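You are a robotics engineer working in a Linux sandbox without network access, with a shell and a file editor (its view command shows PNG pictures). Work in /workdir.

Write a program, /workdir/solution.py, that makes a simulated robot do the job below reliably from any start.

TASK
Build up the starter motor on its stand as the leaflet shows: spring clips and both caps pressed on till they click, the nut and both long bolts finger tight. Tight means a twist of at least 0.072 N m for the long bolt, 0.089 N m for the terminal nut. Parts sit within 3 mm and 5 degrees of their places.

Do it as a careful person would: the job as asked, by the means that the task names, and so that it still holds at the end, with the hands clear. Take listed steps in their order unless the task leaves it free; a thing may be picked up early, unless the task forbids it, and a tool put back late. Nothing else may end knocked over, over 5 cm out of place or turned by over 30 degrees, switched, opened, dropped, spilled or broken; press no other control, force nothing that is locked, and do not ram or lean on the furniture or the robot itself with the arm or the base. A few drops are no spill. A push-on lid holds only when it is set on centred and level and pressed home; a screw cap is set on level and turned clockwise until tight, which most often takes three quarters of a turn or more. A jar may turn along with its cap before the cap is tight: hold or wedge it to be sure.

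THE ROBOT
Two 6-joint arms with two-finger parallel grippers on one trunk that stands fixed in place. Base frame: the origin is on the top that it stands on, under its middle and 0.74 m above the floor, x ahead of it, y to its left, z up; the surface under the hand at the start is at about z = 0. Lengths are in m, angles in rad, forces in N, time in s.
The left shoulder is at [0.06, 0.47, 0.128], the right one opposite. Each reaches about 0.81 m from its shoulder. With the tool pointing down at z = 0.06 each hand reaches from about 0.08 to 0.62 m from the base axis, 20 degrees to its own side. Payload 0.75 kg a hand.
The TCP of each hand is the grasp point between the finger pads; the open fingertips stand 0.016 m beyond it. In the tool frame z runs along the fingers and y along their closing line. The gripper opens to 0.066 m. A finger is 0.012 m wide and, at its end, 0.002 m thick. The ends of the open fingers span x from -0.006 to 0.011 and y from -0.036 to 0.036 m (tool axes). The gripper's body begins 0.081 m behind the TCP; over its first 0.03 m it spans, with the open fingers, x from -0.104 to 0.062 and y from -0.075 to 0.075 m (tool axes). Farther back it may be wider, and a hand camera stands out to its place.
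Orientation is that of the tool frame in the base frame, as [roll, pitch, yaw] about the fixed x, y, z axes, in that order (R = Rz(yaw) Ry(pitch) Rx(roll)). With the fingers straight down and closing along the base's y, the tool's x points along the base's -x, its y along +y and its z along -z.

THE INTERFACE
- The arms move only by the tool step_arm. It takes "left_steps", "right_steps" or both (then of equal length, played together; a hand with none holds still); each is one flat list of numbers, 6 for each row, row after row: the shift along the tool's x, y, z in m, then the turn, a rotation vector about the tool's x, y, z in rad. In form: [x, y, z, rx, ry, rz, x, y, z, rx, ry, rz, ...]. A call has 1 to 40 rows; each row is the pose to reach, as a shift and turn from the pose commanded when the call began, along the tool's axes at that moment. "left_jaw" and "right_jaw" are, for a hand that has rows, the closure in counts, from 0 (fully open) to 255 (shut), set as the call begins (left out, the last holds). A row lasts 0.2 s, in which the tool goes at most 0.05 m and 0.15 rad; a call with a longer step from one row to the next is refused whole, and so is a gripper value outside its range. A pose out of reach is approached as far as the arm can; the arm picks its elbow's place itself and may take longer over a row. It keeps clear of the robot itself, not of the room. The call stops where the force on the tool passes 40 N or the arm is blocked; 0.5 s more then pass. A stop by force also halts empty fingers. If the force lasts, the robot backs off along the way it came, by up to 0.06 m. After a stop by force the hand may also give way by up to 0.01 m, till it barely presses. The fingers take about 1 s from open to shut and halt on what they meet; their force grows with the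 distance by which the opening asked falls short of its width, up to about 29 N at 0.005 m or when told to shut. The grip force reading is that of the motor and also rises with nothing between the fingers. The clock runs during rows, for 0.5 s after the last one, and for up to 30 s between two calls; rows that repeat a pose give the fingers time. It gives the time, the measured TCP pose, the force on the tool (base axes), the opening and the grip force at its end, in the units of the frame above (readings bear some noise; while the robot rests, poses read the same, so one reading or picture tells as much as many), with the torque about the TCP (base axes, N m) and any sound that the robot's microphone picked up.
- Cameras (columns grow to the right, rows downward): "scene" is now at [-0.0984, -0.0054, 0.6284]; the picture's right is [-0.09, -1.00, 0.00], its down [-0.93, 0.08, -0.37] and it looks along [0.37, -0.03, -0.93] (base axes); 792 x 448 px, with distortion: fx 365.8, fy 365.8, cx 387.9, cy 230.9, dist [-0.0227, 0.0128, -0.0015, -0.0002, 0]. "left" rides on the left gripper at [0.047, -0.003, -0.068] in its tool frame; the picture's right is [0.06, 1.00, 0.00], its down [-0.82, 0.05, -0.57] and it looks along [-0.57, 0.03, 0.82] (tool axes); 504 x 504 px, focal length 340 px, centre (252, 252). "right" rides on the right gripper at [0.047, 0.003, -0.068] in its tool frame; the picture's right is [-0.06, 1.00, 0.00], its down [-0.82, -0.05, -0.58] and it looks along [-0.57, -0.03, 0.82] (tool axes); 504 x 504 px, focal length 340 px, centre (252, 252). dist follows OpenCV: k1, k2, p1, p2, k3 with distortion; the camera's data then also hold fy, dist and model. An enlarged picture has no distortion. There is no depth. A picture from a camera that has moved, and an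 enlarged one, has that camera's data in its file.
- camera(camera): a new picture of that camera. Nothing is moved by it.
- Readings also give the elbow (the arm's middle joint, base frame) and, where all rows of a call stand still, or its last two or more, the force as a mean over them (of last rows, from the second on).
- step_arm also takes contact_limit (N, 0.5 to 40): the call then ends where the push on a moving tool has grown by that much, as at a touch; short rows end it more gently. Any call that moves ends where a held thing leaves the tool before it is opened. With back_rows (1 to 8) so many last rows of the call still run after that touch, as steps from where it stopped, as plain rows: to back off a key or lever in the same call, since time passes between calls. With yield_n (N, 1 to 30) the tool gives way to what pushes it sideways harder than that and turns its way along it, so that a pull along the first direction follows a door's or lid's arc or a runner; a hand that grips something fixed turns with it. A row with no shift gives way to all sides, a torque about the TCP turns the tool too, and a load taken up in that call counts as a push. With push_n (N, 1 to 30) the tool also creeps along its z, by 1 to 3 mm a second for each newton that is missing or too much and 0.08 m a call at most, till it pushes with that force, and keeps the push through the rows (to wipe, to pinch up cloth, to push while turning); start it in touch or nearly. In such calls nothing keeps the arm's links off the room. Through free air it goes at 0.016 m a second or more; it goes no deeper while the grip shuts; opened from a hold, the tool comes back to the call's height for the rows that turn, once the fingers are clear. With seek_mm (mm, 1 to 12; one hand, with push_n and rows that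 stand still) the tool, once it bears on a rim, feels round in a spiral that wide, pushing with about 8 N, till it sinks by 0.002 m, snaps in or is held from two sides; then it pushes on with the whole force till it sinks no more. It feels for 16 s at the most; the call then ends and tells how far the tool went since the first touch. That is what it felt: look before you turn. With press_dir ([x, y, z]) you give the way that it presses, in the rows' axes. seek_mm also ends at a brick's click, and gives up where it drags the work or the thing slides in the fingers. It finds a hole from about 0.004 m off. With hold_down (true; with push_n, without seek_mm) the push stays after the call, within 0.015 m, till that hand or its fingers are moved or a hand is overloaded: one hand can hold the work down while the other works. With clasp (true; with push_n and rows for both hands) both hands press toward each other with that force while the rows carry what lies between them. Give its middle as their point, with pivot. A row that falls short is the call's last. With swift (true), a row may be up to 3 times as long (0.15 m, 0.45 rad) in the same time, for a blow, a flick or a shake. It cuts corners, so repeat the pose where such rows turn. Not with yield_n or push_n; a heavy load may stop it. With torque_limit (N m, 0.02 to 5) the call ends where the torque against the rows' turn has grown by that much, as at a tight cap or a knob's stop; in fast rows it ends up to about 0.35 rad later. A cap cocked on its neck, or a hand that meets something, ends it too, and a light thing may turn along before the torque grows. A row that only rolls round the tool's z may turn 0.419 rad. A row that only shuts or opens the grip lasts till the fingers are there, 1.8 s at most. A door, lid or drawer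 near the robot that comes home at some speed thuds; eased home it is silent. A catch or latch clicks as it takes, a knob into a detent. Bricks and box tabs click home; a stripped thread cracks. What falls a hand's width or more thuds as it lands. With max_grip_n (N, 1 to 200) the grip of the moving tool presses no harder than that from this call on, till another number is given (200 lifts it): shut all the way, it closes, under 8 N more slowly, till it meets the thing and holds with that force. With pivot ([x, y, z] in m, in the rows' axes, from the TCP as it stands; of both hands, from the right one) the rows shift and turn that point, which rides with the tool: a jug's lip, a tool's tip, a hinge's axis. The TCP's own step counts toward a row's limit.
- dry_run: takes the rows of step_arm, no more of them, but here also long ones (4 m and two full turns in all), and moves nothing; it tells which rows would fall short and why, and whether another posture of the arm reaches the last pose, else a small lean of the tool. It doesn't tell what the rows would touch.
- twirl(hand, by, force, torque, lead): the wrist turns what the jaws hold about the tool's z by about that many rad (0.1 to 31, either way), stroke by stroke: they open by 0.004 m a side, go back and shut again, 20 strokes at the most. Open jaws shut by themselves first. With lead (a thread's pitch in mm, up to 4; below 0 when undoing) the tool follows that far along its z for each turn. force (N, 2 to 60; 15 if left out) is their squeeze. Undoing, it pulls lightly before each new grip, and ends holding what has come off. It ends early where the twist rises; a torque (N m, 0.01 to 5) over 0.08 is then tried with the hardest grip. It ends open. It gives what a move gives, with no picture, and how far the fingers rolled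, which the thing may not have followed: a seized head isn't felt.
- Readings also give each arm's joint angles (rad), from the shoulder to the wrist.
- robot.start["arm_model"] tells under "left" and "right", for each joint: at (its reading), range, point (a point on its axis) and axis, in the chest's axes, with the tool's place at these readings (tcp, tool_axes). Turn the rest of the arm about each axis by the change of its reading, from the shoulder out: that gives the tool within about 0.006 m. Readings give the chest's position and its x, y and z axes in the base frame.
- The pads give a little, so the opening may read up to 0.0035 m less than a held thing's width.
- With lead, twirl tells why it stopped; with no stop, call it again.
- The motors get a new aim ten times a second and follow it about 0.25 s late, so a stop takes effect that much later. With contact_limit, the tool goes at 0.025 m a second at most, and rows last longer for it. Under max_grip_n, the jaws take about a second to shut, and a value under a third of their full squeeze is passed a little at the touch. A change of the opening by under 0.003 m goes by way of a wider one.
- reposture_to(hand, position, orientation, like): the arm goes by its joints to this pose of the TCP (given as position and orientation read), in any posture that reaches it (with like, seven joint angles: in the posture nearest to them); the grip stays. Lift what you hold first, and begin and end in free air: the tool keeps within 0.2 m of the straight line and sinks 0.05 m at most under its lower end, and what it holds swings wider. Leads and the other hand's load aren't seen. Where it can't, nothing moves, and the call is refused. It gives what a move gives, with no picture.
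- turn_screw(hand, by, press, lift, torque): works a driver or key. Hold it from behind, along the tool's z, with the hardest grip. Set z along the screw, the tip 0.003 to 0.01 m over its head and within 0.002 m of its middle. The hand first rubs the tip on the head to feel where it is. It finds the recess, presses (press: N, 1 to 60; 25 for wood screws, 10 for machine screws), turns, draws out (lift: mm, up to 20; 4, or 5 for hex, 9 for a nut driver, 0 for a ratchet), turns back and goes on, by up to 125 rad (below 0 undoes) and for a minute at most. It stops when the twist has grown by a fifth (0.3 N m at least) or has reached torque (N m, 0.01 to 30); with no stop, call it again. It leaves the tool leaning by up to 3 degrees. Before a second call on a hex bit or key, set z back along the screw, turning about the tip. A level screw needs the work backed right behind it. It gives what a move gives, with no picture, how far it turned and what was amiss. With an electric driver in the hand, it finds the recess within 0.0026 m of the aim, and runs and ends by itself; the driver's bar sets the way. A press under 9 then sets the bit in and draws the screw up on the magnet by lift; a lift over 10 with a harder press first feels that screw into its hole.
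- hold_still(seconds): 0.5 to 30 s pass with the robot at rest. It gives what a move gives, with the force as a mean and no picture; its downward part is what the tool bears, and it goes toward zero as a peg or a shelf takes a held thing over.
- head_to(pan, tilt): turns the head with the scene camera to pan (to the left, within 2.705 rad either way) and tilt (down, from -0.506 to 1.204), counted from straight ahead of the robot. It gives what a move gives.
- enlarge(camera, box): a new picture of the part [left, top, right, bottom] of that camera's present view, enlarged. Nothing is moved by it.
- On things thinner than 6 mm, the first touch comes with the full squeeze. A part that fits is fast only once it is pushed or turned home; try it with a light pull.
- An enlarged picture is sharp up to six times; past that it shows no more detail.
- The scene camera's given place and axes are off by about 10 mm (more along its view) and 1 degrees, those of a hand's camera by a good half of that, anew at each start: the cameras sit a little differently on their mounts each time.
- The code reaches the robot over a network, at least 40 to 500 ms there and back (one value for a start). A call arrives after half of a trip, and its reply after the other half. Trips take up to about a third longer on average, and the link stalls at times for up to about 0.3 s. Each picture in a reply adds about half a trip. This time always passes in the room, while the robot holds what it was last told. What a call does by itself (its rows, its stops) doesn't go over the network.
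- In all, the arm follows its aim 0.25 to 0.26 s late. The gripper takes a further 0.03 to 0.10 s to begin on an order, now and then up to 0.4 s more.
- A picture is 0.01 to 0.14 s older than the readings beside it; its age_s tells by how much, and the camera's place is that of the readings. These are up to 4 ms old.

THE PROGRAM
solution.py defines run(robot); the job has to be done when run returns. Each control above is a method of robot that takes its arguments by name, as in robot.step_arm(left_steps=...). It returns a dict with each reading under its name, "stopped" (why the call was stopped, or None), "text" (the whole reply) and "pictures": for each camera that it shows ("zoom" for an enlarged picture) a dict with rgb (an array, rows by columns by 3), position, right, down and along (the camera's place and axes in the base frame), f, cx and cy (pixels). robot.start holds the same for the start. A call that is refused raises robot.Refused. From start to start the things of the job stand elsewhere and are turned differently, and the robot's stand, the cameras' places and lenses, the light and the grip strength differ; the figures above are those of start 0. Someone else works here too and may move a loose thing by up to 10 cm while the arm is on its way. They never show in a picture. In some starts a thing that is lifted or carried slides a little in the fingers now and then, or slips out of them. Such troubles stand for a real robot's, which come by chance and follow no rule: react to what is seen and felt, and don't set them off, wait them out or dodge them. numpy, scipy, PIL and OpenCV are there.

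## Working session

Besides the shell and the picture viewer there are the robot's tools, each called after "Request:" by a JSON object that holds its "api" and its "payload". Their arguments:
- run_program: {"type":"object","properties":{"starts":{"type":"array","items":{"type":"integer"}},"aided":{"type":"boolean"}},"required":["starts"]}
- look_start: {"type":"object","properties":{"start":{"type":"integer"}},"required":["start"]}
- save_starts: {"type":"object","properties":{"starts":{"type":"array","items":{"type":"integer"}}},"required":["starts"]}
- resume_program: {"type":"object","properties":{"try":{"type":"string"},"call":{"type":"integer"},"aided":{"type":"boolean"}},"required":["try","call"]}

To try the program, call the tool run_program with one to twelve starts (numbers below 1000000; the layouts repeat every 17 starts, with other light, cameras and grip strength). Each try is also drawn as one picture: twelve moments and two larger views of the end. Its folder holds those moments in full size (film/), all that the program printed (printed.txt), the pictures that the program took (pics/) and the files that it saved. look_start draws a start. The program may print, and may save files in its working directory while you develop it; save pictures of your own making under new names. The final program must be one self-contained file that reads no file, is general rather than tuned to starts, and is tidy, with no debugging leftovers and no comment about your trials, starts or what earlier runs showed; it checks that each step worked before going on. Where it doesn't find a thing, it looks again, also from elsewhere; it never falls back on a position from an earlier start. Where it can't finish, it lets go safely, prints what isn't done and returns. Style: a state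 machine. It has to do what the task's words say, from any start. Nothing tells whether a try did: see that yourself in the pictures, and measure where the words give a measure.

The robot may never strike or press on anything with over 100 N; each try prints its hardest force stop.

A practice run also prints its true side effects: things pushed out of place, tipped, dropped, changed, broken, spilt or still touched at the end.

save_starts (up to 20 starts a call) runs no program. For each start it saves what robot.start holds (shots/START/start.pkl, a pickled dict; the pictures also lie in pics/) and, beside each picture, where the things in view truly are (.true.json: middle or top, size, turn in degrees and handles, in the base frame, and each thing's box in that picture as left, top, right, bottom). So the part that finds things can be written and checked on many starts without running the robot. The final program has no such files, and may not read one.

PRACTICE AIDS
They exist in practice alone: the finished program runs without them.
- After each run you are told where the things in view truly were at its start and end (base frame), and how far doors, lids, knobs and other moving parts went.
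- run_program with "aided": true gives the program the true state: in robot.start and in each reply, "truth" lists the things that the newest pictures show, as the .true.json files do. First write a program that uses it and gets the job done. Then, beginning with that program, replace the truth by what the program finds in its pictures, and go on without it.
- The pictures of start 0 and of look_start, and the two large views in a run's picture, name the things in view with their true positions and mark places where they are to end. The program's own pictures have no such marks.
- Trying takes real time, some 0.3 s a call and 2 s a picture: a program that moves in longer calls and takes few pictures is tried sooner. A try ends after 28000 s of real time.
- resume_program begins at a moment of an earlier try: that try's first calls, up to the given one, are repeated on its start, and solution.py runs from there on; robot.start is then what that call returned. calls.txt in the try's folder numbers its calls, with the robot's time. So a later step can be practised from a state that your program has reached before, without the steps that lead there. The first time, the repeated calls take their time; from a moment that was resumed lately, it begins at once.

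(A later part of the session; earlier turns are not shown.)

View /workdir/runs/029_start67/film.png

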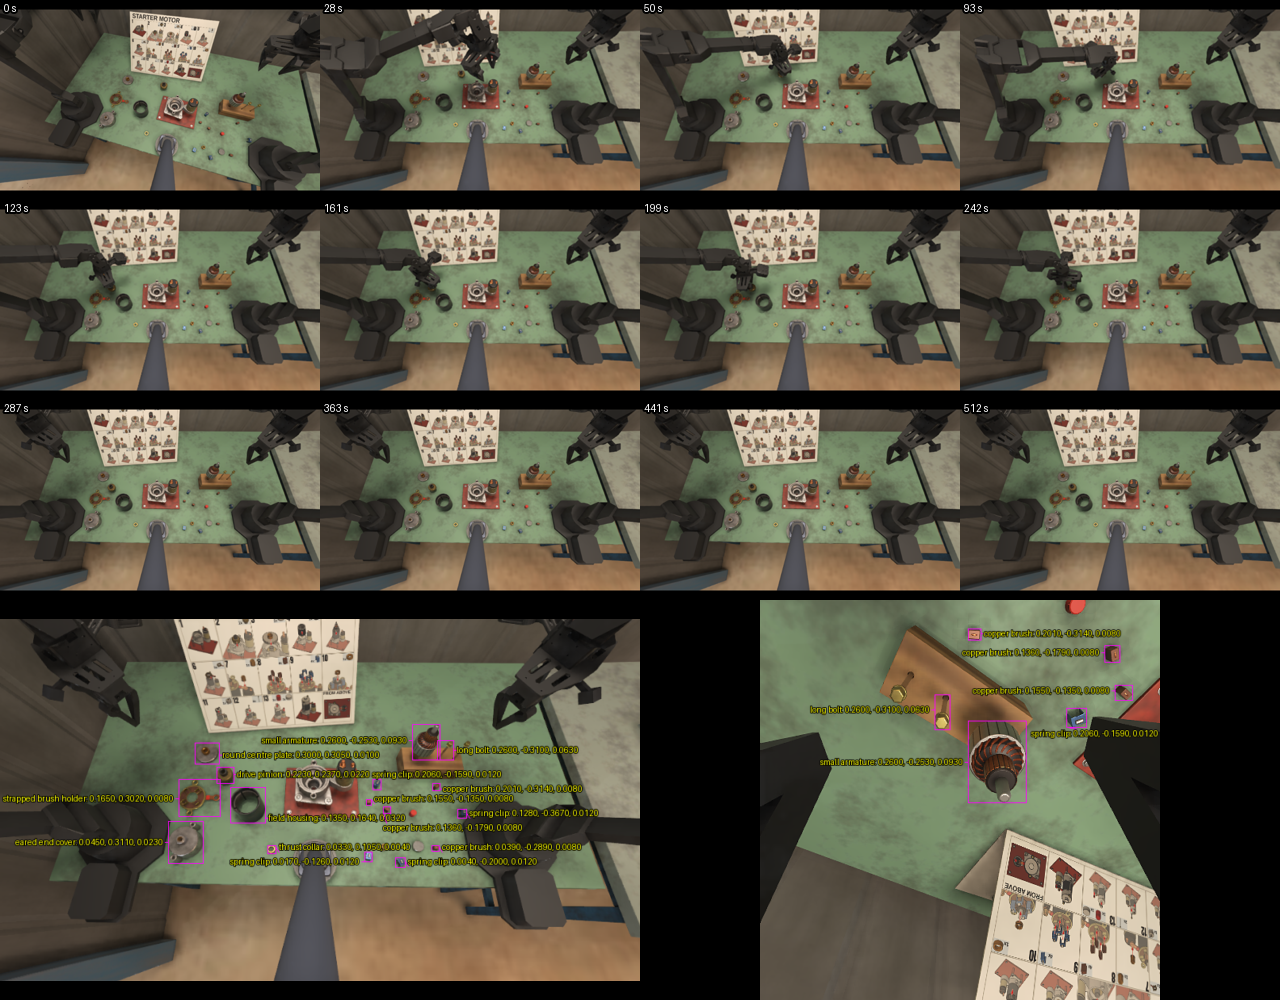

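```bash
cd /workdir && grep -h "fingers fingers" runs/02[5-9]_*/note.txt | cut -c1-120; grep -h "grasped" runs/029_start67/note.txt | paste -sd' '; python tools/show.py 029_start67 10 12 27 --only fingers --cols 3
```

```text
10     fingers fingers 0.91 110 [ 2.1 -4.2 -0.9 -0.6 -0.3 -0.3] ± [0.1 0.1 0.2 0.2 0.2]
12     fingers fingers 0.94 110 [ 2.1 -4.2 -0.9 -0.6 -0.4 -0.3] ± [0.1 0.1 0.2 0.2 0.2]
131     fingers fingers 0.94 110 [ 5.2  4.1  4.4 -0.2  0.7 -0.3] ± [0.1 0.1 0.2 0.2 0.2]
133     fingers fingers 0.92 110 [ 5.2  4.1  4.4 -0.1  0.7 -0.2] ± [0.1 0.1 0.2 0.2 0.2]
10     fingers fingers 0.95 110 [ 1.4  0.8 -4.6  0.2  0.1 -0.2] ± [0.1 0.1 0.2 0.2 0.2]
12     fingers fingers 0.95 110 [-2.   0.6  0.3  0.2  0.2 -0.2] ± [0.1 0.1 0.2 0.2 0.2]
130     fingers fingers 0.94 110 [-1.1 -1.6 -3.1  0.5  0.3  0.1] ± [0.1 0.1 0.2 0.2 0.2]
132     fingers fingers 0.95 110 [-1.1 -1.6 -3.   0.4  0.3  0.1] ± [0.1 0.1 0.2 0.2 0.2]
10     fingers fingers 0.94 110 [ 0.5  1.6  1.4  0.4  0.4 -1. ] ± [0.1 0.1 0.2 0.2 0.2]
12     fingers fingers 0.95 110 [ 0.5  1.6  1.4  0.5  0.4 -1. ] ± [0.1 0.1 0.2 0.2 0.2]
131     fingers fingers 0.92 111 [-0.1  9.1 -4.2 -0.2  0.3  0.1] ± [0.1 0.1 0.2 0.2 0.2]
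133     fingers fingers 0.95 111 [-0.1  9.1 -4.2 -0.2  0.2  0.1] ± [0.1 0.1 0.2 0.2 0.2]
10     fingers fingers 0.94 112 [ 0.7 -0.6 -6.   0.2  0.4 -0.8] ± [0.1 0.1 0.2 0.2 0.2]
12     fingers fingers 0.95 112 [-2.8 -0.8 -1.1  0.2  0.4 -0.9] ± [0.1 0.1 0.2 0.2 0.2]
130     fingers fingers 0.95 110 [ 6.5 -3.6 -0.9  0.4  0.9  0.4] ± [0.1 0.1 0.2 0.2 0.2]
132     fingers fingers 0.95 110 [ 6.5 -3.6 -0.9  0.3  0.9  0.4] ± [0.1 0.1 0.2 0.2 0.2]
10     fingers fingers 0.85 110 [-2.4  3.4  1.8  0.1  0.2 -0.4] ± [0.1 0.1 0.2 0.2 0.2]
12     fingers fingers 0.95 110 [-2.4  3.4  1.8  0.1  0.3 -0.4] ± [0.1 0.1 0.2 0.2 0.2]
131     fingers fingers 0.92 110 [ 6.  -5.2  1.7  0.4  0.4  0.2] ± [0.1 0.1 0.2 0.2 0.2]
133     fingers fingers 0.93 110 [ 2.5 -4.9  6.6  0.5  0.3  0.4] ± [0.1 0.1 0.2 0.2 0.2]
10     fingers fingers 0.94 110 [-2.4  1.1  3.1  0.   0.2 -0.1] ± [0.1 0.1 0.2 0.2 0.2]
12     fingers fingers 0.94 110 [ 1.1  1.3 -1.8 -0.   0.2 -0.2] ± [0.1 0.1 0.2 0.2 0.2]
125     fingers fingers 0.95 110 [ 4.4  6.6 -0.6 -0.1 -0.  -0. ] ± [0.1 0.1 0.2 0.2 0.2]
127     fingers fingers 0.87 110 [ 4.3  6.7 -0.6 -0.   0.1  0. ] ± [0.1 0.1 0.2 0.2 0.2]
10     fingers fingers 0.92 112 [-2.  -6.6 -4.1 -0.3  0.4 -0.3] ± [0.1 0.1 0.2 0.2 0.2]
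12     fingers fingers 0.94 112 [-2.  -6.6 -4.1 -0.3  0.4 -0.3] ± [0.1 0.1 0.2 0.2 0.2]
129     fingers fingers 0.96 110 [ 2.2  4.2 -2.8  0.4  0.4  0.2] ± [0.1 0.1 0.2 0.2 0.2]
131     fingers fingers 0.89 110 [-2.9  4.6  4.6  0.5  0.4  0.2] ± [0.1 0.1 0.2 0.2 0.2]
10     fingers fingers 0.94 110 [ 4.7  1.5 -1.6 -0.3 -0.1 -0.2] ± [0.1 0.1 0.2 0.2 0.2]
12     fingers fingers 0.95 110 [ 1.2  1.3  3.2 -0.2  0.  -0.2] ± [0.1 0.1 0.2 0.2 0.2]
134     fingers fingers 0.95 110 [ 3.  -1.  -4.3  0.3 -0.1  0.5] ± [0.1 0.1 0.2 0.2 0.2]
136     fingers fingers 0.9 110 [ 1.2 -0.8 -1.8  0.3  0.   0.5] ± [0.1 0.1 0.2 0.2 0.2]
10     fingers fingers 0.95 110 [ 2.  -2.5 -1.2  0.6 -0.1  0.2] ± [0.1 0.1 0.2 0.2 0.2]
12     fingers fingers 0.88 110 [ 0.2 -2.4  1.2  0.6  0.   0.2] ± [0.1 0.1 0.2 0.2 0.2]
98     fingers fingers 0.95 110 [ 2.6 -1.6  5.2  0.1  0.9 -0.2] ± [0.1 0.1 0.2 0.2 0.2]
100     fingers fingers 0.88 110 [ 6.  -1.4  0.3  0.   1.1 -0.2] ± [0.1 0.1 0.2 0.2 0.2]
10     fingers fingers 0.94 110 [-2.2 -3.4  2.3 -0.3  0.  -0. ] ± [0.1 0.1 0.2 0.2 0.2]
12     fingers fingers 0.94 110 [-0.5 -3.5 -0.2 -0.4  0.1 -0. ] ± [0.1 0.1 0.2 0.2 0.2]
86     fingers fingers 0.91 112 [-5.2  3.5  0.2 -0.2  0.3 -0.8] ± [0.1 0.1 0.2 0.2 0.2]
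88     fingers fingers 0.85 112 [-3.4  3.6 -2.3 -0.1  0.4 -0.6] ± [0.1 0.1 0.2 0.2 0.2]
10     fingers fingers 0.95 110 [ 1.1 -3.  -2.6  0.6 -0.5  0.1] ± [0.1 0.1 0.2 0.2 0.2]
12     fingers fingers 0.91 110 [-0.6 -2.9 -0.2  0.7 -0.5  0.1] ± [0.1 0.1 0.2 0.2 0.2]
87     fingers fingers 0.94 110 [1.6 5.1 5.4 0.1 0.3 0.2] ± [0.1 0.1 0.2 0.2 0.2]
89     fingers fingers 0.88 110 [3.2 5.2 3.  0.1 0.4 0.2] ± [0.1 0.1 0.2 0.2 0.2]
10     fingers fingers 0.74 111 [-1.   4.2 -1.8  1.1  0.2  3.1] ± [0.1 0.1 0.2 0.2 0.3]
12     fingers fingers 0.75 110 [-0.2 -2.7 -1.6 -0.2  0.2 -1.2] ± [0.1 0.1 0.2 0.2 0.3]
26   grasped 36.7 43   grasped 38.1 63   grasped 38.4 80   grasped 38.3 97   grasped 38.6 114   grasped 38.7 131   grasped 38.4 148   grasped 38.2 165   grasped 38.8 182   grasped 38.5 199   grasped 38.6 216   grasped 38.4 233   grasped 38.1
```

View /tmp/a.png

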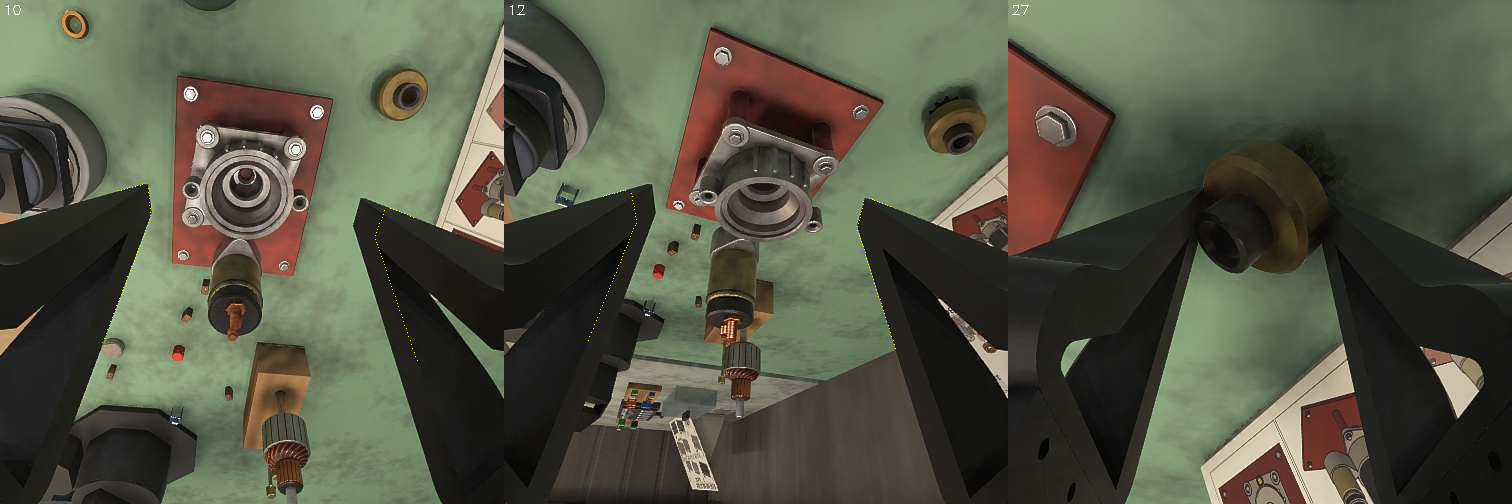

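```bash
cd /workdir && wc -l src/* && cat src/40_vision*
```

```text
    81 src/10_geom.py
   127 src/20_shape.py
   111 src/30_models.py
   186 src/35_parts.py
   256 src/40_vision.py
    65 src/45_room.py
   389 src/50_arm.py
   189 src/55_table.py
   210 src/58_hand.py
   486 src/60_job.py
  2100 total

# ---------------------------------------------------------------- fitting shapes to pictures

class View:
    """One picture with its camera; T is the camera's pose in whatever frame the caller works in."""

    def __init__(self, picture, T=None):
        self.rgb = picture["rgb"]
        self.f, self.centre = float(picture["f"]), np.array([picture["cx"], picture["cy"]]) - 0.5
        self.size = np.array(self.rgb.shape[1::-1])
        self.T = T
        if T is None:
            self.T = np.eye(4)
            axes = np.c_[picture["right"], picture["down"], picture["along"]]
            self.T[:3, :3] = Rotation.from_matrix(axes).as_matrix()
            self.T[:3, 3] = 1000 * np.asarray(picture["position"])
        self.tone = cv2.GaussianBlur(np.log(self.rgb.astype(np.float32) + 24), (0, 0), 0.7)
        self.slopes = {}

    @cached_property
    def tint(self):
        """Each pixel's redness, blueness and brightness, beside those of the green table."""
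        red, green, blue = self.tone.transpose(2, 0, 1)
        tint = np.dstack([red - green, blue - green, green])
        some = tint[::4, ::4].reshape(-1, 3)
        some = some[some[:, 0] <= np.percentile(some[:, 0], 10) + 0.05]
        return tint - np.median(some, axis=0)

    @cached_property
    def covered(self):
        """How surely each pixel shows something else than the table."""
        red, blue, light = self.tint.transpose(2, 0, 1)
        return np.clip(np.maximum(np.hypot(red, blue) / 0.07 - 0.8, -light / 0.15 - 3.3), 0, 1).astype(np.float32)

    @cached_property
    def table(self):
        """Which pixels lie within the outline of the table."""
        bare = cv2.morphologyEx((self.covered < 0.1).astype(np.uint8), cv2.MORPH_OPEN, np.ones((5, 5), np.uint8))
        outline = max(cv2.findContours(bare, cv2.RETR_EXTERNAL, cv2.CHAIN_APPROX_SIMPLE)[0], key=cv2.contourArea)
        return cv2.erode(cv2.fillConvexPoly(np.zeros_like(bare), cv2.convexHull(outline), 1), np.ones((5, 5), np.uint8))

    def project(self, points):
        c = apply(inv(self.T), points)
        return self.centre + self.f * c[..., :2] / np.maximum(c[..., 2:], 1.0)

    def on_level(self, pixel, z):
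        """Where the ray through a pixel meets the level z."""
        ray = (np.asarray(pixel) - self.centre) / self.f @ self.T[:3, :2].T + self.T[:3, 2]
        return self.T[:3, 3] + ray * (z - self.T[2, 3]) / np.minimum(ray[..., 2:], -0.05)

    def slope_maps(self, shrink):
        """How much each spot looks like an edge, for each of eight directions, in a shrunk picture."""
        if shrink not in self.slopes:
            size = tuple(int(n) // shrink for n in self.size)
            small = cv2.resize(self.tone[:size[1] * shrink, :size[0] * shrink], size, interpolation=cv2.INTER_AREA)
            gx, gy = (cv2.Sobel(small, cv2.CV_32F, d, 1 - d, scale=1 / 8) for d in (1, 0))
            maps = []
            for a in np.arange(8) * np.pi / 8:
                across = np.linalg.norm(gx * np.cos(a) + gy * np.sin(a), axis=2)
                along = np.linalg.norm(gy * np.cos(a) - gx * np.sin(a), axis=2)
                strength = np.maximum(across - 1.5 * along, 0)
                maps.append(cv2.GaussianBlur(strength / (strength + 0.04), (0, 0), 0.8))
            self.slopes[shrink] = np.array(maps, np.float32)
        return self.slopes[shrink]


class Trace:
    """The visible edge points of a shape in one view."""

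    def __init__(self, view, shape, T, others=()):
        self.view = view
        eye = view.T[:3, 3]
        points, tangents = shape.edges(apply(inv(T), eye))
        world = apply(T, points)
        pixels = view.project(world)
        keep = ((pixels > 3) & (pixels < view.size - 4)).all(1) & ((world - eye) @ view.T[:3, 2] > 15)
        index = np.flatnonzero(keep)
        index = index[~shape.hides(points[index], apply(inv(T), eye))]
        for other, U, grow in others:
            index = index[~other.hides(apply(inv(U), world[index]), apply(inv(U), eye), grow)]
        step = view.project(apply(T, points[index] + 0.1 * tangents[index])) - pixels[index]
        length = np.linalg.norm(step, axis=1)
        scale = view.f / np.linalg.norm(world[index] - eye, axis=1)
        plain = length > 0.025 * scale
        self.index, self.scale = index[plain], float(np.median(scale)) if len(index) else 1.0
        self.points, self.pixels = points[self.index], pixels[self.index]
        self.normals = (step[plain] / length[plain, None])[:, ::-1] * (1, -1)

    def search(self, reach):
        """Finds the picture's edges that cross each point's normal within reach pixels."""
        steps = np.arange(-int(reach) - 2, int(reach) + 3, dtype=float)
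        along = self.normals[:, ::-1] * (1, -1)
        grid = self.pixels[:, None] + steps[:, None] * self.normals[:, None]
        bands = [cv2.remap(self.view.tone, (grid + d * along[:, None]).astype(np.float32), None,
                           cv2.INTER_LINEAR, borderMode=cv2.BORDER_REPLICATE) for d in (-1.5, 0, 1.5)]
        profile = sum(bands) / 3
        across = np.linalg.norm(profile[:, 2:] - profile[:, :-2], axis=2) / 2
        aslant = np.linalg.norm(bands[2] - bands[0], axis=2)[:, 2:-2] / 3
        left, mid, right = across[:, :-2], across[:, 1:-1], across[:, 2:]
        strength = np.where((mid > left) & (mid >= right), np.maximum(mid - aslant - 0.006, 0), 0)
        offsets = steps[2:-2] + 0.5 * (left - right) / np.minimum(left - 2 * mid + right, -1e-9)
        best = np.argsort(-strength, axis=1)[:, :5]
        strength = np.take_along_axis(strength, best, 1)
        self.offsets = np.where(strength > 0, np.take_along_axis(offsets, best, 1), 0)
        self.weights = strength / (strength + 0.03)

    def pull(self, T, blur):
        """Each point's distance to its likely edge, that match's weight, and how the pose moves it."""
        M = inv(self.view.T) @ T
        c = apply(M, self.points)
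        moved = ((self.view.centre + self.view.f * c[:, :2] / c[:, 2:] - self.pixels) * self.normals).sum(1)
        gaps = self.offsets - moved[:, None]
        likely = self.weights * np.exp(-0.5 * (gaps / blur) ** 2)
        total = likely.sum(1)
        push = np.c_[self.normals, -(self.normals * c[:, :2]).sum(1) / c[:, 2]] * self.view.f / c[:, 2:] @ M[:3, :3]
        return ((likely * gaps).sum(1) / (total + 1e-9), total ** 2 / (total + 0.1) / np.maximum(total, 1),
                np.c_[push, np.cross(self.points, push)], likely.max(1))


@dataclass
class Fit:
    """A pose found in pictures."""
    prior: np.ndarray
    T: np.ndarray
    score: float = 0.0          # the share of its edges that show
    count: int = 0              # how many points of them are in view
    seen: np.ndarray = None     # the pose by the pictures alone
    doubt: np.ndarray = None    # and its covariance


def blend(prior, cov, seen, doubt):
    """The likeliest pose, given two estimates of it."""
    step = cov @ np.linalg.solve(cov + doubt, twist(inv(prior) @ seen))
    return prior @ pose(step[:3], step[3:])


def refine(views, shape, T, prior, cov, others=(), reaches=(6, 3, 2)):
    """Draws the shape's edges onto the pictures' edges, from T on, within what the prior pose allows."""
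    firmness = np.linalg.inv(cov)
    for reach in reaches:
        traces = [t for t in (Trace(view, shape, T, others) for view in views) if len(t.index) >= 6]
        if not traces:
            return Fit(prior, prior)
        for trace in traces:
            trace.search(reach + 1)
        for blur in np.linspace(reach * 0.6, max(reach * 0.3, 0.8), 5):
            H, g, shown, last = np.linalg.inv(spread(50, 50, 50, 30, 30, 30)), np.zeros(6), [], T
            for trace in traces:
                gap, weight, J, best = trace.pull(T, blur)
                weight = weight / (0.5 * blur) ** 2 / max(2.0, len(gap) / 60)
                H += J.T @ (J * weight[:, None])
                g += J.T @ (weight * gap)
                shown.append(best)
            step = np.linalg.solve(H + firmness, g - firmness @ twist(inv(prior) @ T))
            T = T @ pose(step[:3], step[3:])
    shown, step = np.concatenate(shown), np.linalg.solve(H, g)
    return Fit(prior, T, float(shown.mean()), len(shown), last @ pose(step[:3], step[3:]),
               np.linalg.inv(H) + model_doubt(traces[0].points, apply(inv(T), views[0].T[:3, 3])))


def model_doubt(points, eye):
    """What a shape's own small faults do to its fitted pose: mostly to its distance and its turn."""
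    middle = points.mean(0)
    angle = 0.08 / np.sqrt(points.var(0).sum())
    cov = np.diag([0.05 ** 2] * 3 + [angle ** 2] * 3)
    cov[:3, :3] += np.outer(eye - middle, eye - middle) * angle ** 2
    return carried(cov, pose(middle))


def slide(view, shape, T, radius, others=(), count=3):
    """Slides the shape's picture about within radius pixels; gives the best (score, shift) pairs."""
    trace = Trace(view, shape, T, others)
    if len(trace.index) < 6:
        return []
    shrink = int(np.clip(radius / 14, 1, 4))
    n = int(radius / shrink) + 1
    maps = view.slope_maps(shrink)
    some = np.linspace(0, len(trace.index) - 1, min(len(trace.index), 400)).astype(int)
    way = np.round(np.arctan2(trace.normals[some, 1], trace.normals[some, 0]) * 8 / np.pi).astype(int) % 8
    x, y = np.round((trace.pixels[some] + 0.5) / shrink - 0.5).astype(int).T
    steps = np.arange(-n, n + 1)
    rows, columns = np.clip(y[:, None] + steps, 0, maps.shape[1] - 1), np.clip(x[:, None] + steps, 0, maps.shape[2] - 1)
    score = maps[way[:, None, None], rows[:, :, None], columns[:, None, :]].mean(0)
    peaks = np.argwhere(score >= cv2.dilate(score, np.ones((5, 5), np.uint8)))
    peaks = peaks[np.argsort(-score[tuple(peaks.T)])[:count]]
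    return [(float(score[i, j]), shrink * np.array([steps[j], steps[i]], float)) for i, j in peaks]


def locate(views, shape, prior, cov, others=(), ways=(np.eye(4),), tries=3):
    """Searches round the prior pose, changed each of the given ways, and refines the likeliest places."""
    view, middle = views[0], shape.points.mean(0)
    found = []
    for way in ways:
        seed, doubt = prior @ way, carried(cov, inv(way))
        at = view.project(apply(seed, middle))
        J = np.array([(view.project(apply(seed @ pose(d[:3], d[3:]), middle)) - at) * 1e3 for d in np.eye(6) * 1e-3]).T
        blur = J @ doubt @ J.T + np.eye(2)
        radius = min(3 * np.sqrt(np.linalg.eigvalsh(blur)[-1]), 160)
        for score, shift in slide(view, shape, seed, radius, others, tries):
            step = doubt @ J.T @ np.linalg.solve(blur, shift)
            odd = shift @ np.linalg.solve(blur, shift)
            found.append((score / (1 + odd / 60), seed @ pose(step[:3], step[3:]), seed, doubt))
    found.sort(key=lambda one: -one[0])
    fits = [refine(views, shape, T, seed, doubt, others) for _, T, seed, doubt in found[:tries]]
    return max(fits, key=lambda fit: fit.score, default=Fit(prior, prior))


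def evidence(view, shape, T, others):
    """How much speaks for a pose, where another one would show more or fewer edges; edges that coincide count once."""
    trace = Trace(view, shape, T, others)
    if len(trace.index) < 6:
        return -np.inf
    trace.search(3)
    apart = trace.pixels[:, None] - trace.pixels
    alike = np.exp(-0.35 * (apart * trace.normals[:, None]).sum(2) ** 2 - 0.08 * (apart ** 2).sum(2))
    return ((trace.pull(T, 0.8)[3] - 0.35) / (alike * (np.abs(trace.normals @ trace.normals.T) > 0.8)).sum(1)).sum()


def patches(view, tint, radius, height):
    """Places on the table where the picture has a patch of this tint and size, the plainest first."""
    size = radius * view.f / np.linalg.norm(view.on_level(view.size / 2, 0) - view.T[:3, 3])
    like = view.covered * view.table / (1 + (((view.tint - tint) / (0.15, 0.15, 0.8)) ** 2).sum(2)).astype(np.float32)
    patch = cv2.GaussianBlur(like, (0, 0), 0.7 * size) - 0.8 * cv2.GaussianBlur(like, (0, 0), 1.6 * size)
    peaks = np.argwhere((patch >= cv2.dilate(patch, np.ones((2 * int(size) + 1,) * 2, np.uint8))) & (patch > 0.04))
    places = view.on_level(peaks[np.argsort(-patch[tuple(peaks.T)]), ::-1], height)
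    return [at for at in places if np.hypot(*at[:2]) < 570]


def lead_shows(view, T):
    """How plainly a brush at T shows the copper lead that alone tells its head from its foot."""
    def warmth(points):
        pixels = view.project(apply(T, points)).astype(np.float32)[None]
        return cv2.remap(view.tone[..., 0] - view.tone[..., 2], pixels, None, cv2.INTER_LINEAR, borderMode=cv2.BORDER_REPLICATE).mean()

    eye = apply(inv(T), view.T[:3, 3])
    if eye[2] < -0.12 * np.linalg.norm(eye):
        return 0.08
    return max(warmth(list(product((-1, 0, 1), (0,), (z,)))) - warmth(list(product((-4.3, 4.3), (-2.7, 2.7), (z,))))
               for z in (15.6, 16.1, 16.6))


def silhouette(view, shape, T):
    """How well the shape covers a patch on the table and no more than it, and that patch's tint."""
    pixels = view.project(apply(T, shape.edges(apply(inv(T), view.T[:3, 3]))[0]))
    rim = max(2, int(4 * view.f / np.linalg.norm(T[:3, 3] - view.T[:3, 3])))
    low, high = np.clip([pixels.min(0) - 2 * rim, pixels.max(0) + 2 * rim], 0, view.size - 1).astype(int)
    step = 1 + (high - low).max() // 70
    x, y = np.meshgrid(*(np.arange(a, b + 1, step) for a, b in zip(low, high)))
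    ground = view.on_level(np.c_[x.ravel(), y.ravel()], -1)
    inside = shape.hides(apply(inv(T), ground), apply(inv(T), view.T[:3, 3])).reshape(x.shape)
    if inside.sum() < 9:
        return 0.0, np.zeros(3)
    near = cv2.dilate(inside.astype(np.uint8), np.ones((2 * (rim // step + 1) + 1,) * 2, np.uint8)) > 0
    covered = view.covered[y, x]
    share = covered[inside].sum() / (inside.sum() + covered[near & ~inside].sum())
    return float(share), np.median(view.tint[y, x][inside], axis=0)
```

```bash
cd /workdir && cat src/58_hand*
```

```text
# ---------------------------------------------------------------- one hand, its camera and what it holds

class Hand(Arm):
    """An arm that looks at things and holds a part; hold is that part's pose in the tool frame."""

    def __init__(self, robot, side, table):
        super().__init__(robot, side, table.room)
        self.table, self.sign = table, 1 if side == "left" else -1
        self.part = self.hold = self.hold_doubt = self.span = None
        self.calibrated = False
        self.parking = upright(210, 330 * self.sign, 290, -0.6 * self.sign)

    def take(self, reply):
        heard = "".join(re.findall(r"heard:(.*)", reply["text"]))
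        self.table.clicks += heard.count("snap") - heard.count("pop")
        super().take(reply)

    def park(self):
        if np.linalg.norm(self.miss(self.parking)) > 40:
            self.travel(self.parking, rest=0)

    def facing(self, point, distance, yaw, lean):
        """The tool pose from which the camera sees a point a little above its picture's middle."""
        T = upright(0, 0, 0, yaw, lean)
        T[:3, 3] = point - apply(T @ self.lens, (0, -0.15 * distance, distance))
        return T

    def viewpoints(self, point, distance, yaws, lean, without=()):
        """Those poses, facing a point these ways, that the hand can get to and that show the point."""
        for yaw in yaws:
            goal = self.facing(point, distance, yaw, lean)
            q = self.reach(goal)
            if (q is not None and self.gap(q, hand_points(OPEN)) > 10 and self.leeway(goal, OPEN) > 8
                    and not self.room.screens(point, (goal @ self.lens)[:3, 3], without)):
                yield goal

    def screens(self):
        """What the hand itself hides from its camera."""
        held = [(self.part.kind.shape, self.tool @ self.hold, 0.8)] if self.part else []
        return [(fingers(self.width), self.tool, 1.2 if self.calibrated else 6)] + held

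    def sight(self, view, shape, T, cov, others=(), ways=(np.eye(4),), least=0.3):
        """Finds a thing that is expected at T and learns from it where the camera is. Gives its pose or None."""
        view.T, doubt = self.camera_doubt()
        doubt = carried(doubt + spread(0.4, 0.4, 0.4, 0.15, 0.15, 0.15), inv(T) @ view.T)
        fit = locate([view], shape, T, cov + doubt, self.screens() + list(others), ways)
        log("sight", self, view, shape, fit, self.screens() + list(others))
        if fit.score < least:
            return None
        expected, before = fit.prior if cov[5, 5] > 0.01 else T, inv(view.T) @ fit.seen
        self.learn_camera(expected @ inv(before), carried(fit.doubt + cov, before))
        view.T = self.camera_doubt()[0]
        return blend(expected, cov, view.T @ before, fit.doubt)

    def sight_motor(self, view, others=()):
        ways = turns((0,) if self.calibrated else (-2.3, 0, 2.3))
        return self.sight(view, self.table.motor(), self.table.stand, spread(*[0.03] * 6), others, ways) is not None

    def sight_lie(self, view, part):
        """The likeliest way that a part stands or lies, about where it was last seen."""
        kind, others, ground = part.kind, self.screens() + self.table.screens(part), part.kind.ground(part.T)
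        guesses = [(2 + kind.height / 5, ways) for ways in list(kind.lies(10))[bool(kind.lean):]] + [(2.5, [inv(ground) @ part.T])]
        fits = [locate([view], kind.shape, ground, spread(off, off, 1, 1, 1, 8), others, ways, 5) for off, ways in guesses]
        log("lies", self, view, kind, fits)
        T = max((fit.T for fit in fits), key=lambda U: evidence(view, kind.shape, U, others))
        if kind is brush:
            T = max(T, kind.reversed(T), key=lambda U: lead_shows(view, U))
        return T if tilt_of(T) > 0.6 else flat(*T[:2, 3], 0, yaw_of(T))

    def sight_loose(self, view, part, T):
        """Finds a loose part that stands or lies about at T, and notes where."""
        kind, ways = part.kind, part.kind.turns(10)
        if tilt_of(T) > 0.6:
            doubt, ways = carried(spread(2, 2, 0.7, 3, 3, 4), inv(T) @ kind.ground(T)), turns((0,))
        else:
            doubt = spread(3, 3, 0.7, 1.5, 1.5, 8) if T[2, 3] > 2 else spread(3, 3, 0.25, 0.1, 0.1, 8)
        seen = self.sight(view, kind.shape, T, doubt, self.table.screens(part), ways, least=0.42)
        if seen is None:
            self.table.forget(part)
            raise Trouble(f"the {kind.name} is not where it was")
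        self.table.put(part, kind.like(seen, T))

    def sight_fingers(self, view):
        """Learns from the fingers how the camera sits on the hand."""
        view.T = self.lens
        fit = locate([view], fingers(self.width), np.eye(4), carried(spread(5.5, 5.5, 5.5, 0.6, 0.6, 0.6), view.T),
                     ways=[pose(view.T[:3, 2] * depth) for depth in range(-15, 16, 3)], tries=10)
        log("fingers", self, view, fingers(self.width), fit, ())
        if fit.score > 0.72:
            self.learn_mount(inv(fit.seen) @ view.T, carried(fit.doubt, inv(view.T)))
        return fit.score > 0.72

    def pinch(self):
        """The place between the fingertips, on the held part."""
        return inv(self.hold) @ pose((self.part.kind.across, 0, FINGERTIPS - 2))

    def sight_held(self, view, plain):
        """Finds the held part between the fingers, where it was or has slid or swung to. A plain ground tells more."""
        view.T, kind, pinch = self.mount(), self.part.kind, self.pinch()
        swing = min(5, 100 / kind.height)
        slid = carried(spread(1.5, 0.6, 2.5, swing / 2, swing, 2), pinch)
        doubt = carried(spread(1, 0.7, 1, 0.7, 1, 0.8), pinch) if plain else self.hold_doubt + slid / 400
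        swings = [(0, angle, 0) for angle in (-0.3, -0.15, 0.15, 0.3)] + [(angle, 0, 0) for angle in (-0.2, -0.1, 0.1, 0.2) if kind.aside]
        others = [(fingers(self.width), np.eye(4), 0.6), (self.table.motor(), inv(self.tool) @ self.table.stand, 0)]
        fits = [locate([view], kind.shape, self.hold, cov, others) for cov in (doubt + slid / 25, slid)]
        fits.append(locate([view], kind.shape, self.hold, slid, others, [pinch @ pose(turn=turn) @ inv(pinch) for turn in swings]))
        fit = fits[np.argmax([fit.score - n / np.sqrt(fits[0].count + 1) for n, fit in enumerate(fits)])]
        log("held", self, view, kind.shape, fit, others[:1])
        if fit.score < 0.3:
            return False
        shift, noise = twist(inv(self.hold) @ fit.seen), fit.doubt * (1 if plain else 3)
        odd, before = shift @ np.linalg.solve(doubt + noise, shift), self.hold
        if odd > 15:
            doubt = doubt + slid
        self.carry(self.part, blend(self.hold, doubt, fit.seen, noise))
        self.hold_doubt = doubt - doubt @ np.linalg.solve(doubt + noise, doubt)
        log("hold", self, odd, inv(before) @ self.hold)
        return True

    def calibrate(self):
        """Looks at its own fingers, and at the motor from several sides."""
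        top = max([81] + [part.T[2, 3] + part.kind.height for part in self.table.fitted.values()])
        middle, seen, fingers_seen = apply(self.table.stand, (0, -15, top - 10)), 0, 0
        for yaw, lean, distance in ((0, 0.1, 300), (1.5, 0.1, 260), (1.3, -0.35, 260), (-1.0, 0.3, 250), (2.4, 0.1, 240),
                                    (0.6, -0.3, 200), (0.2, -0.1, 170), (1.6, -0.1, 170)):
            goal = self.facing(middle, distance, -self.sign * yaw, lean)
            q = self.reach(goal)
            if (seen < 5 or not fingers_seen) and q is not None and self.gap(q, hand_points(OPEN)) > 12:
                self.travel(goal, OPEN)
                view = self.picture()
                if fingers_seen < 2:
                    fingers_seen += self.sight_fingers(view)
                seen += self.sight_motor(view)
        if seen < 3 or not fingers_seen:
            raise Trouble(f"the {self.side} hand's camera does not show the stand and the fingers")
        self.calibrated = True

    def carry(self, part, hold=None):
        """Notes what the hand holds, and how."""
        self.part, self.hold = part, hold
        self.load = apply(hold, part.kind.outside) if part else np.zeros((0, 3))
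        self.weight, self.foot = (part.kind.weight, hold[:3, 3]) if part else (0.0, np.array([0, 0, FINGERTIPS]))

    def shut_on(self, kind, span):
        self.span = span
        self.relax(jaw=0)
        log("grasped", self, self.width)
        if not self.holds:
            raise Trouble(f"the fingers missed the {kind.name}")

    @property
    def holds(self):
        """Whether the fingers are as far apart as what they were shut on is wide."""
        return max(self.span[0] - 4.5, 0.4) < self.width < self.span[1] + 3

    def check_held(self, view=None, plain=False):
        if not self.holds or view and not self.sight_held(view, plain):
            raise Trouble(f"the {self.part.kind.name} is no longer in the hand")

    def clearance(self, goal, opening, width, without=()):
        """The room that the hand has on its way down to a pose, and there as it shuts from this opening to that width."""
        ways = [self.reach(flat(0, 0, rise) @ goal) for rise in (0, 15, 35)]
        if any(q is None or self.spare(q).min() < 0.12 for q in ways):
            return -np.inf
        shutting = np.vstack([hand_points(round(w)) for w in np.linspace(width, opening, 3)])
        room = min(self.gap(q, shutting if q is ways[0] else hand_points(opening), ("table", *without)) for q in ways)
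        return min(room, apply(goal, BODY_CORNERS)[:, 2].min()) - 0.3 * abs(ways[0][5])

    def leeway(self, goal, opening):
        """About how far the hand stays outside the zone that the robot's own guard keeps round the arm's foot."""
        x, y, z = (apply(goal, hand_points(opening, False)) - (*self.pivots[0, :2], 88)).T
        return float(np.maximum(np.hypot(x, y) - 112.5, z).min())

    def allowed(self, goal, opening=None):
        """Whether that guard lets the hand down to this pose; it goes by the fingers' present opening."""
        if opening and self.leeway(goal, opening) < 15 and abs(self.width - opening) > 3:
            self.park()
            self.relax(opening)
        return not self.objections([self.reach(flat(0, 0, rise) @ goal) for rise in (35, 0)])

    def lower(self, goal, push=None, endwise=False):
        """Goes down to a pose, the last of it slowly and without turning back."""
        for rise, pace in ((12, 12), (5, 4)):
            if self.tool[2, 3] > goal[2, 3] + rise + 3:
                self.move(short_of(goal, rise, endwise), pace=pace)
        self.move(goal, pace=3, push=push)
        log("lowered", self, self.miss(goal))

    def let_go(self, spare, push=0.0):
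        """Eases its push to so many N and opens the fingers by so much."""
        if self.part:
            self.relax(push=push)
            self.table.put(self.part, self.tool @ self.hold)
            self.carry(None)
        self.relax(self.width + spare, push)

    @property
    def twist_felt(self):
        """The torque against a clockwise turn, less the wrist's own friction."""
        return self.reply[self.side + "_wrist_torque"][2] - 0.04

    def roll_range(self, q):
        """The widest range of the wrist's angle in which the hand keeps clear of the robot."""
        angles = np.linspace(-2.7, 2.7, 28)
        barred = angles[self.objections([np.r_[q[:5], angle] for angle in angles])]
        bounds = np.r_[-3.3, barred, 3.3]
        widest = np.diff(bounds).argmax()
        return bounds[widest] + 0.35, bounds[widest + 1] - 0.35
```

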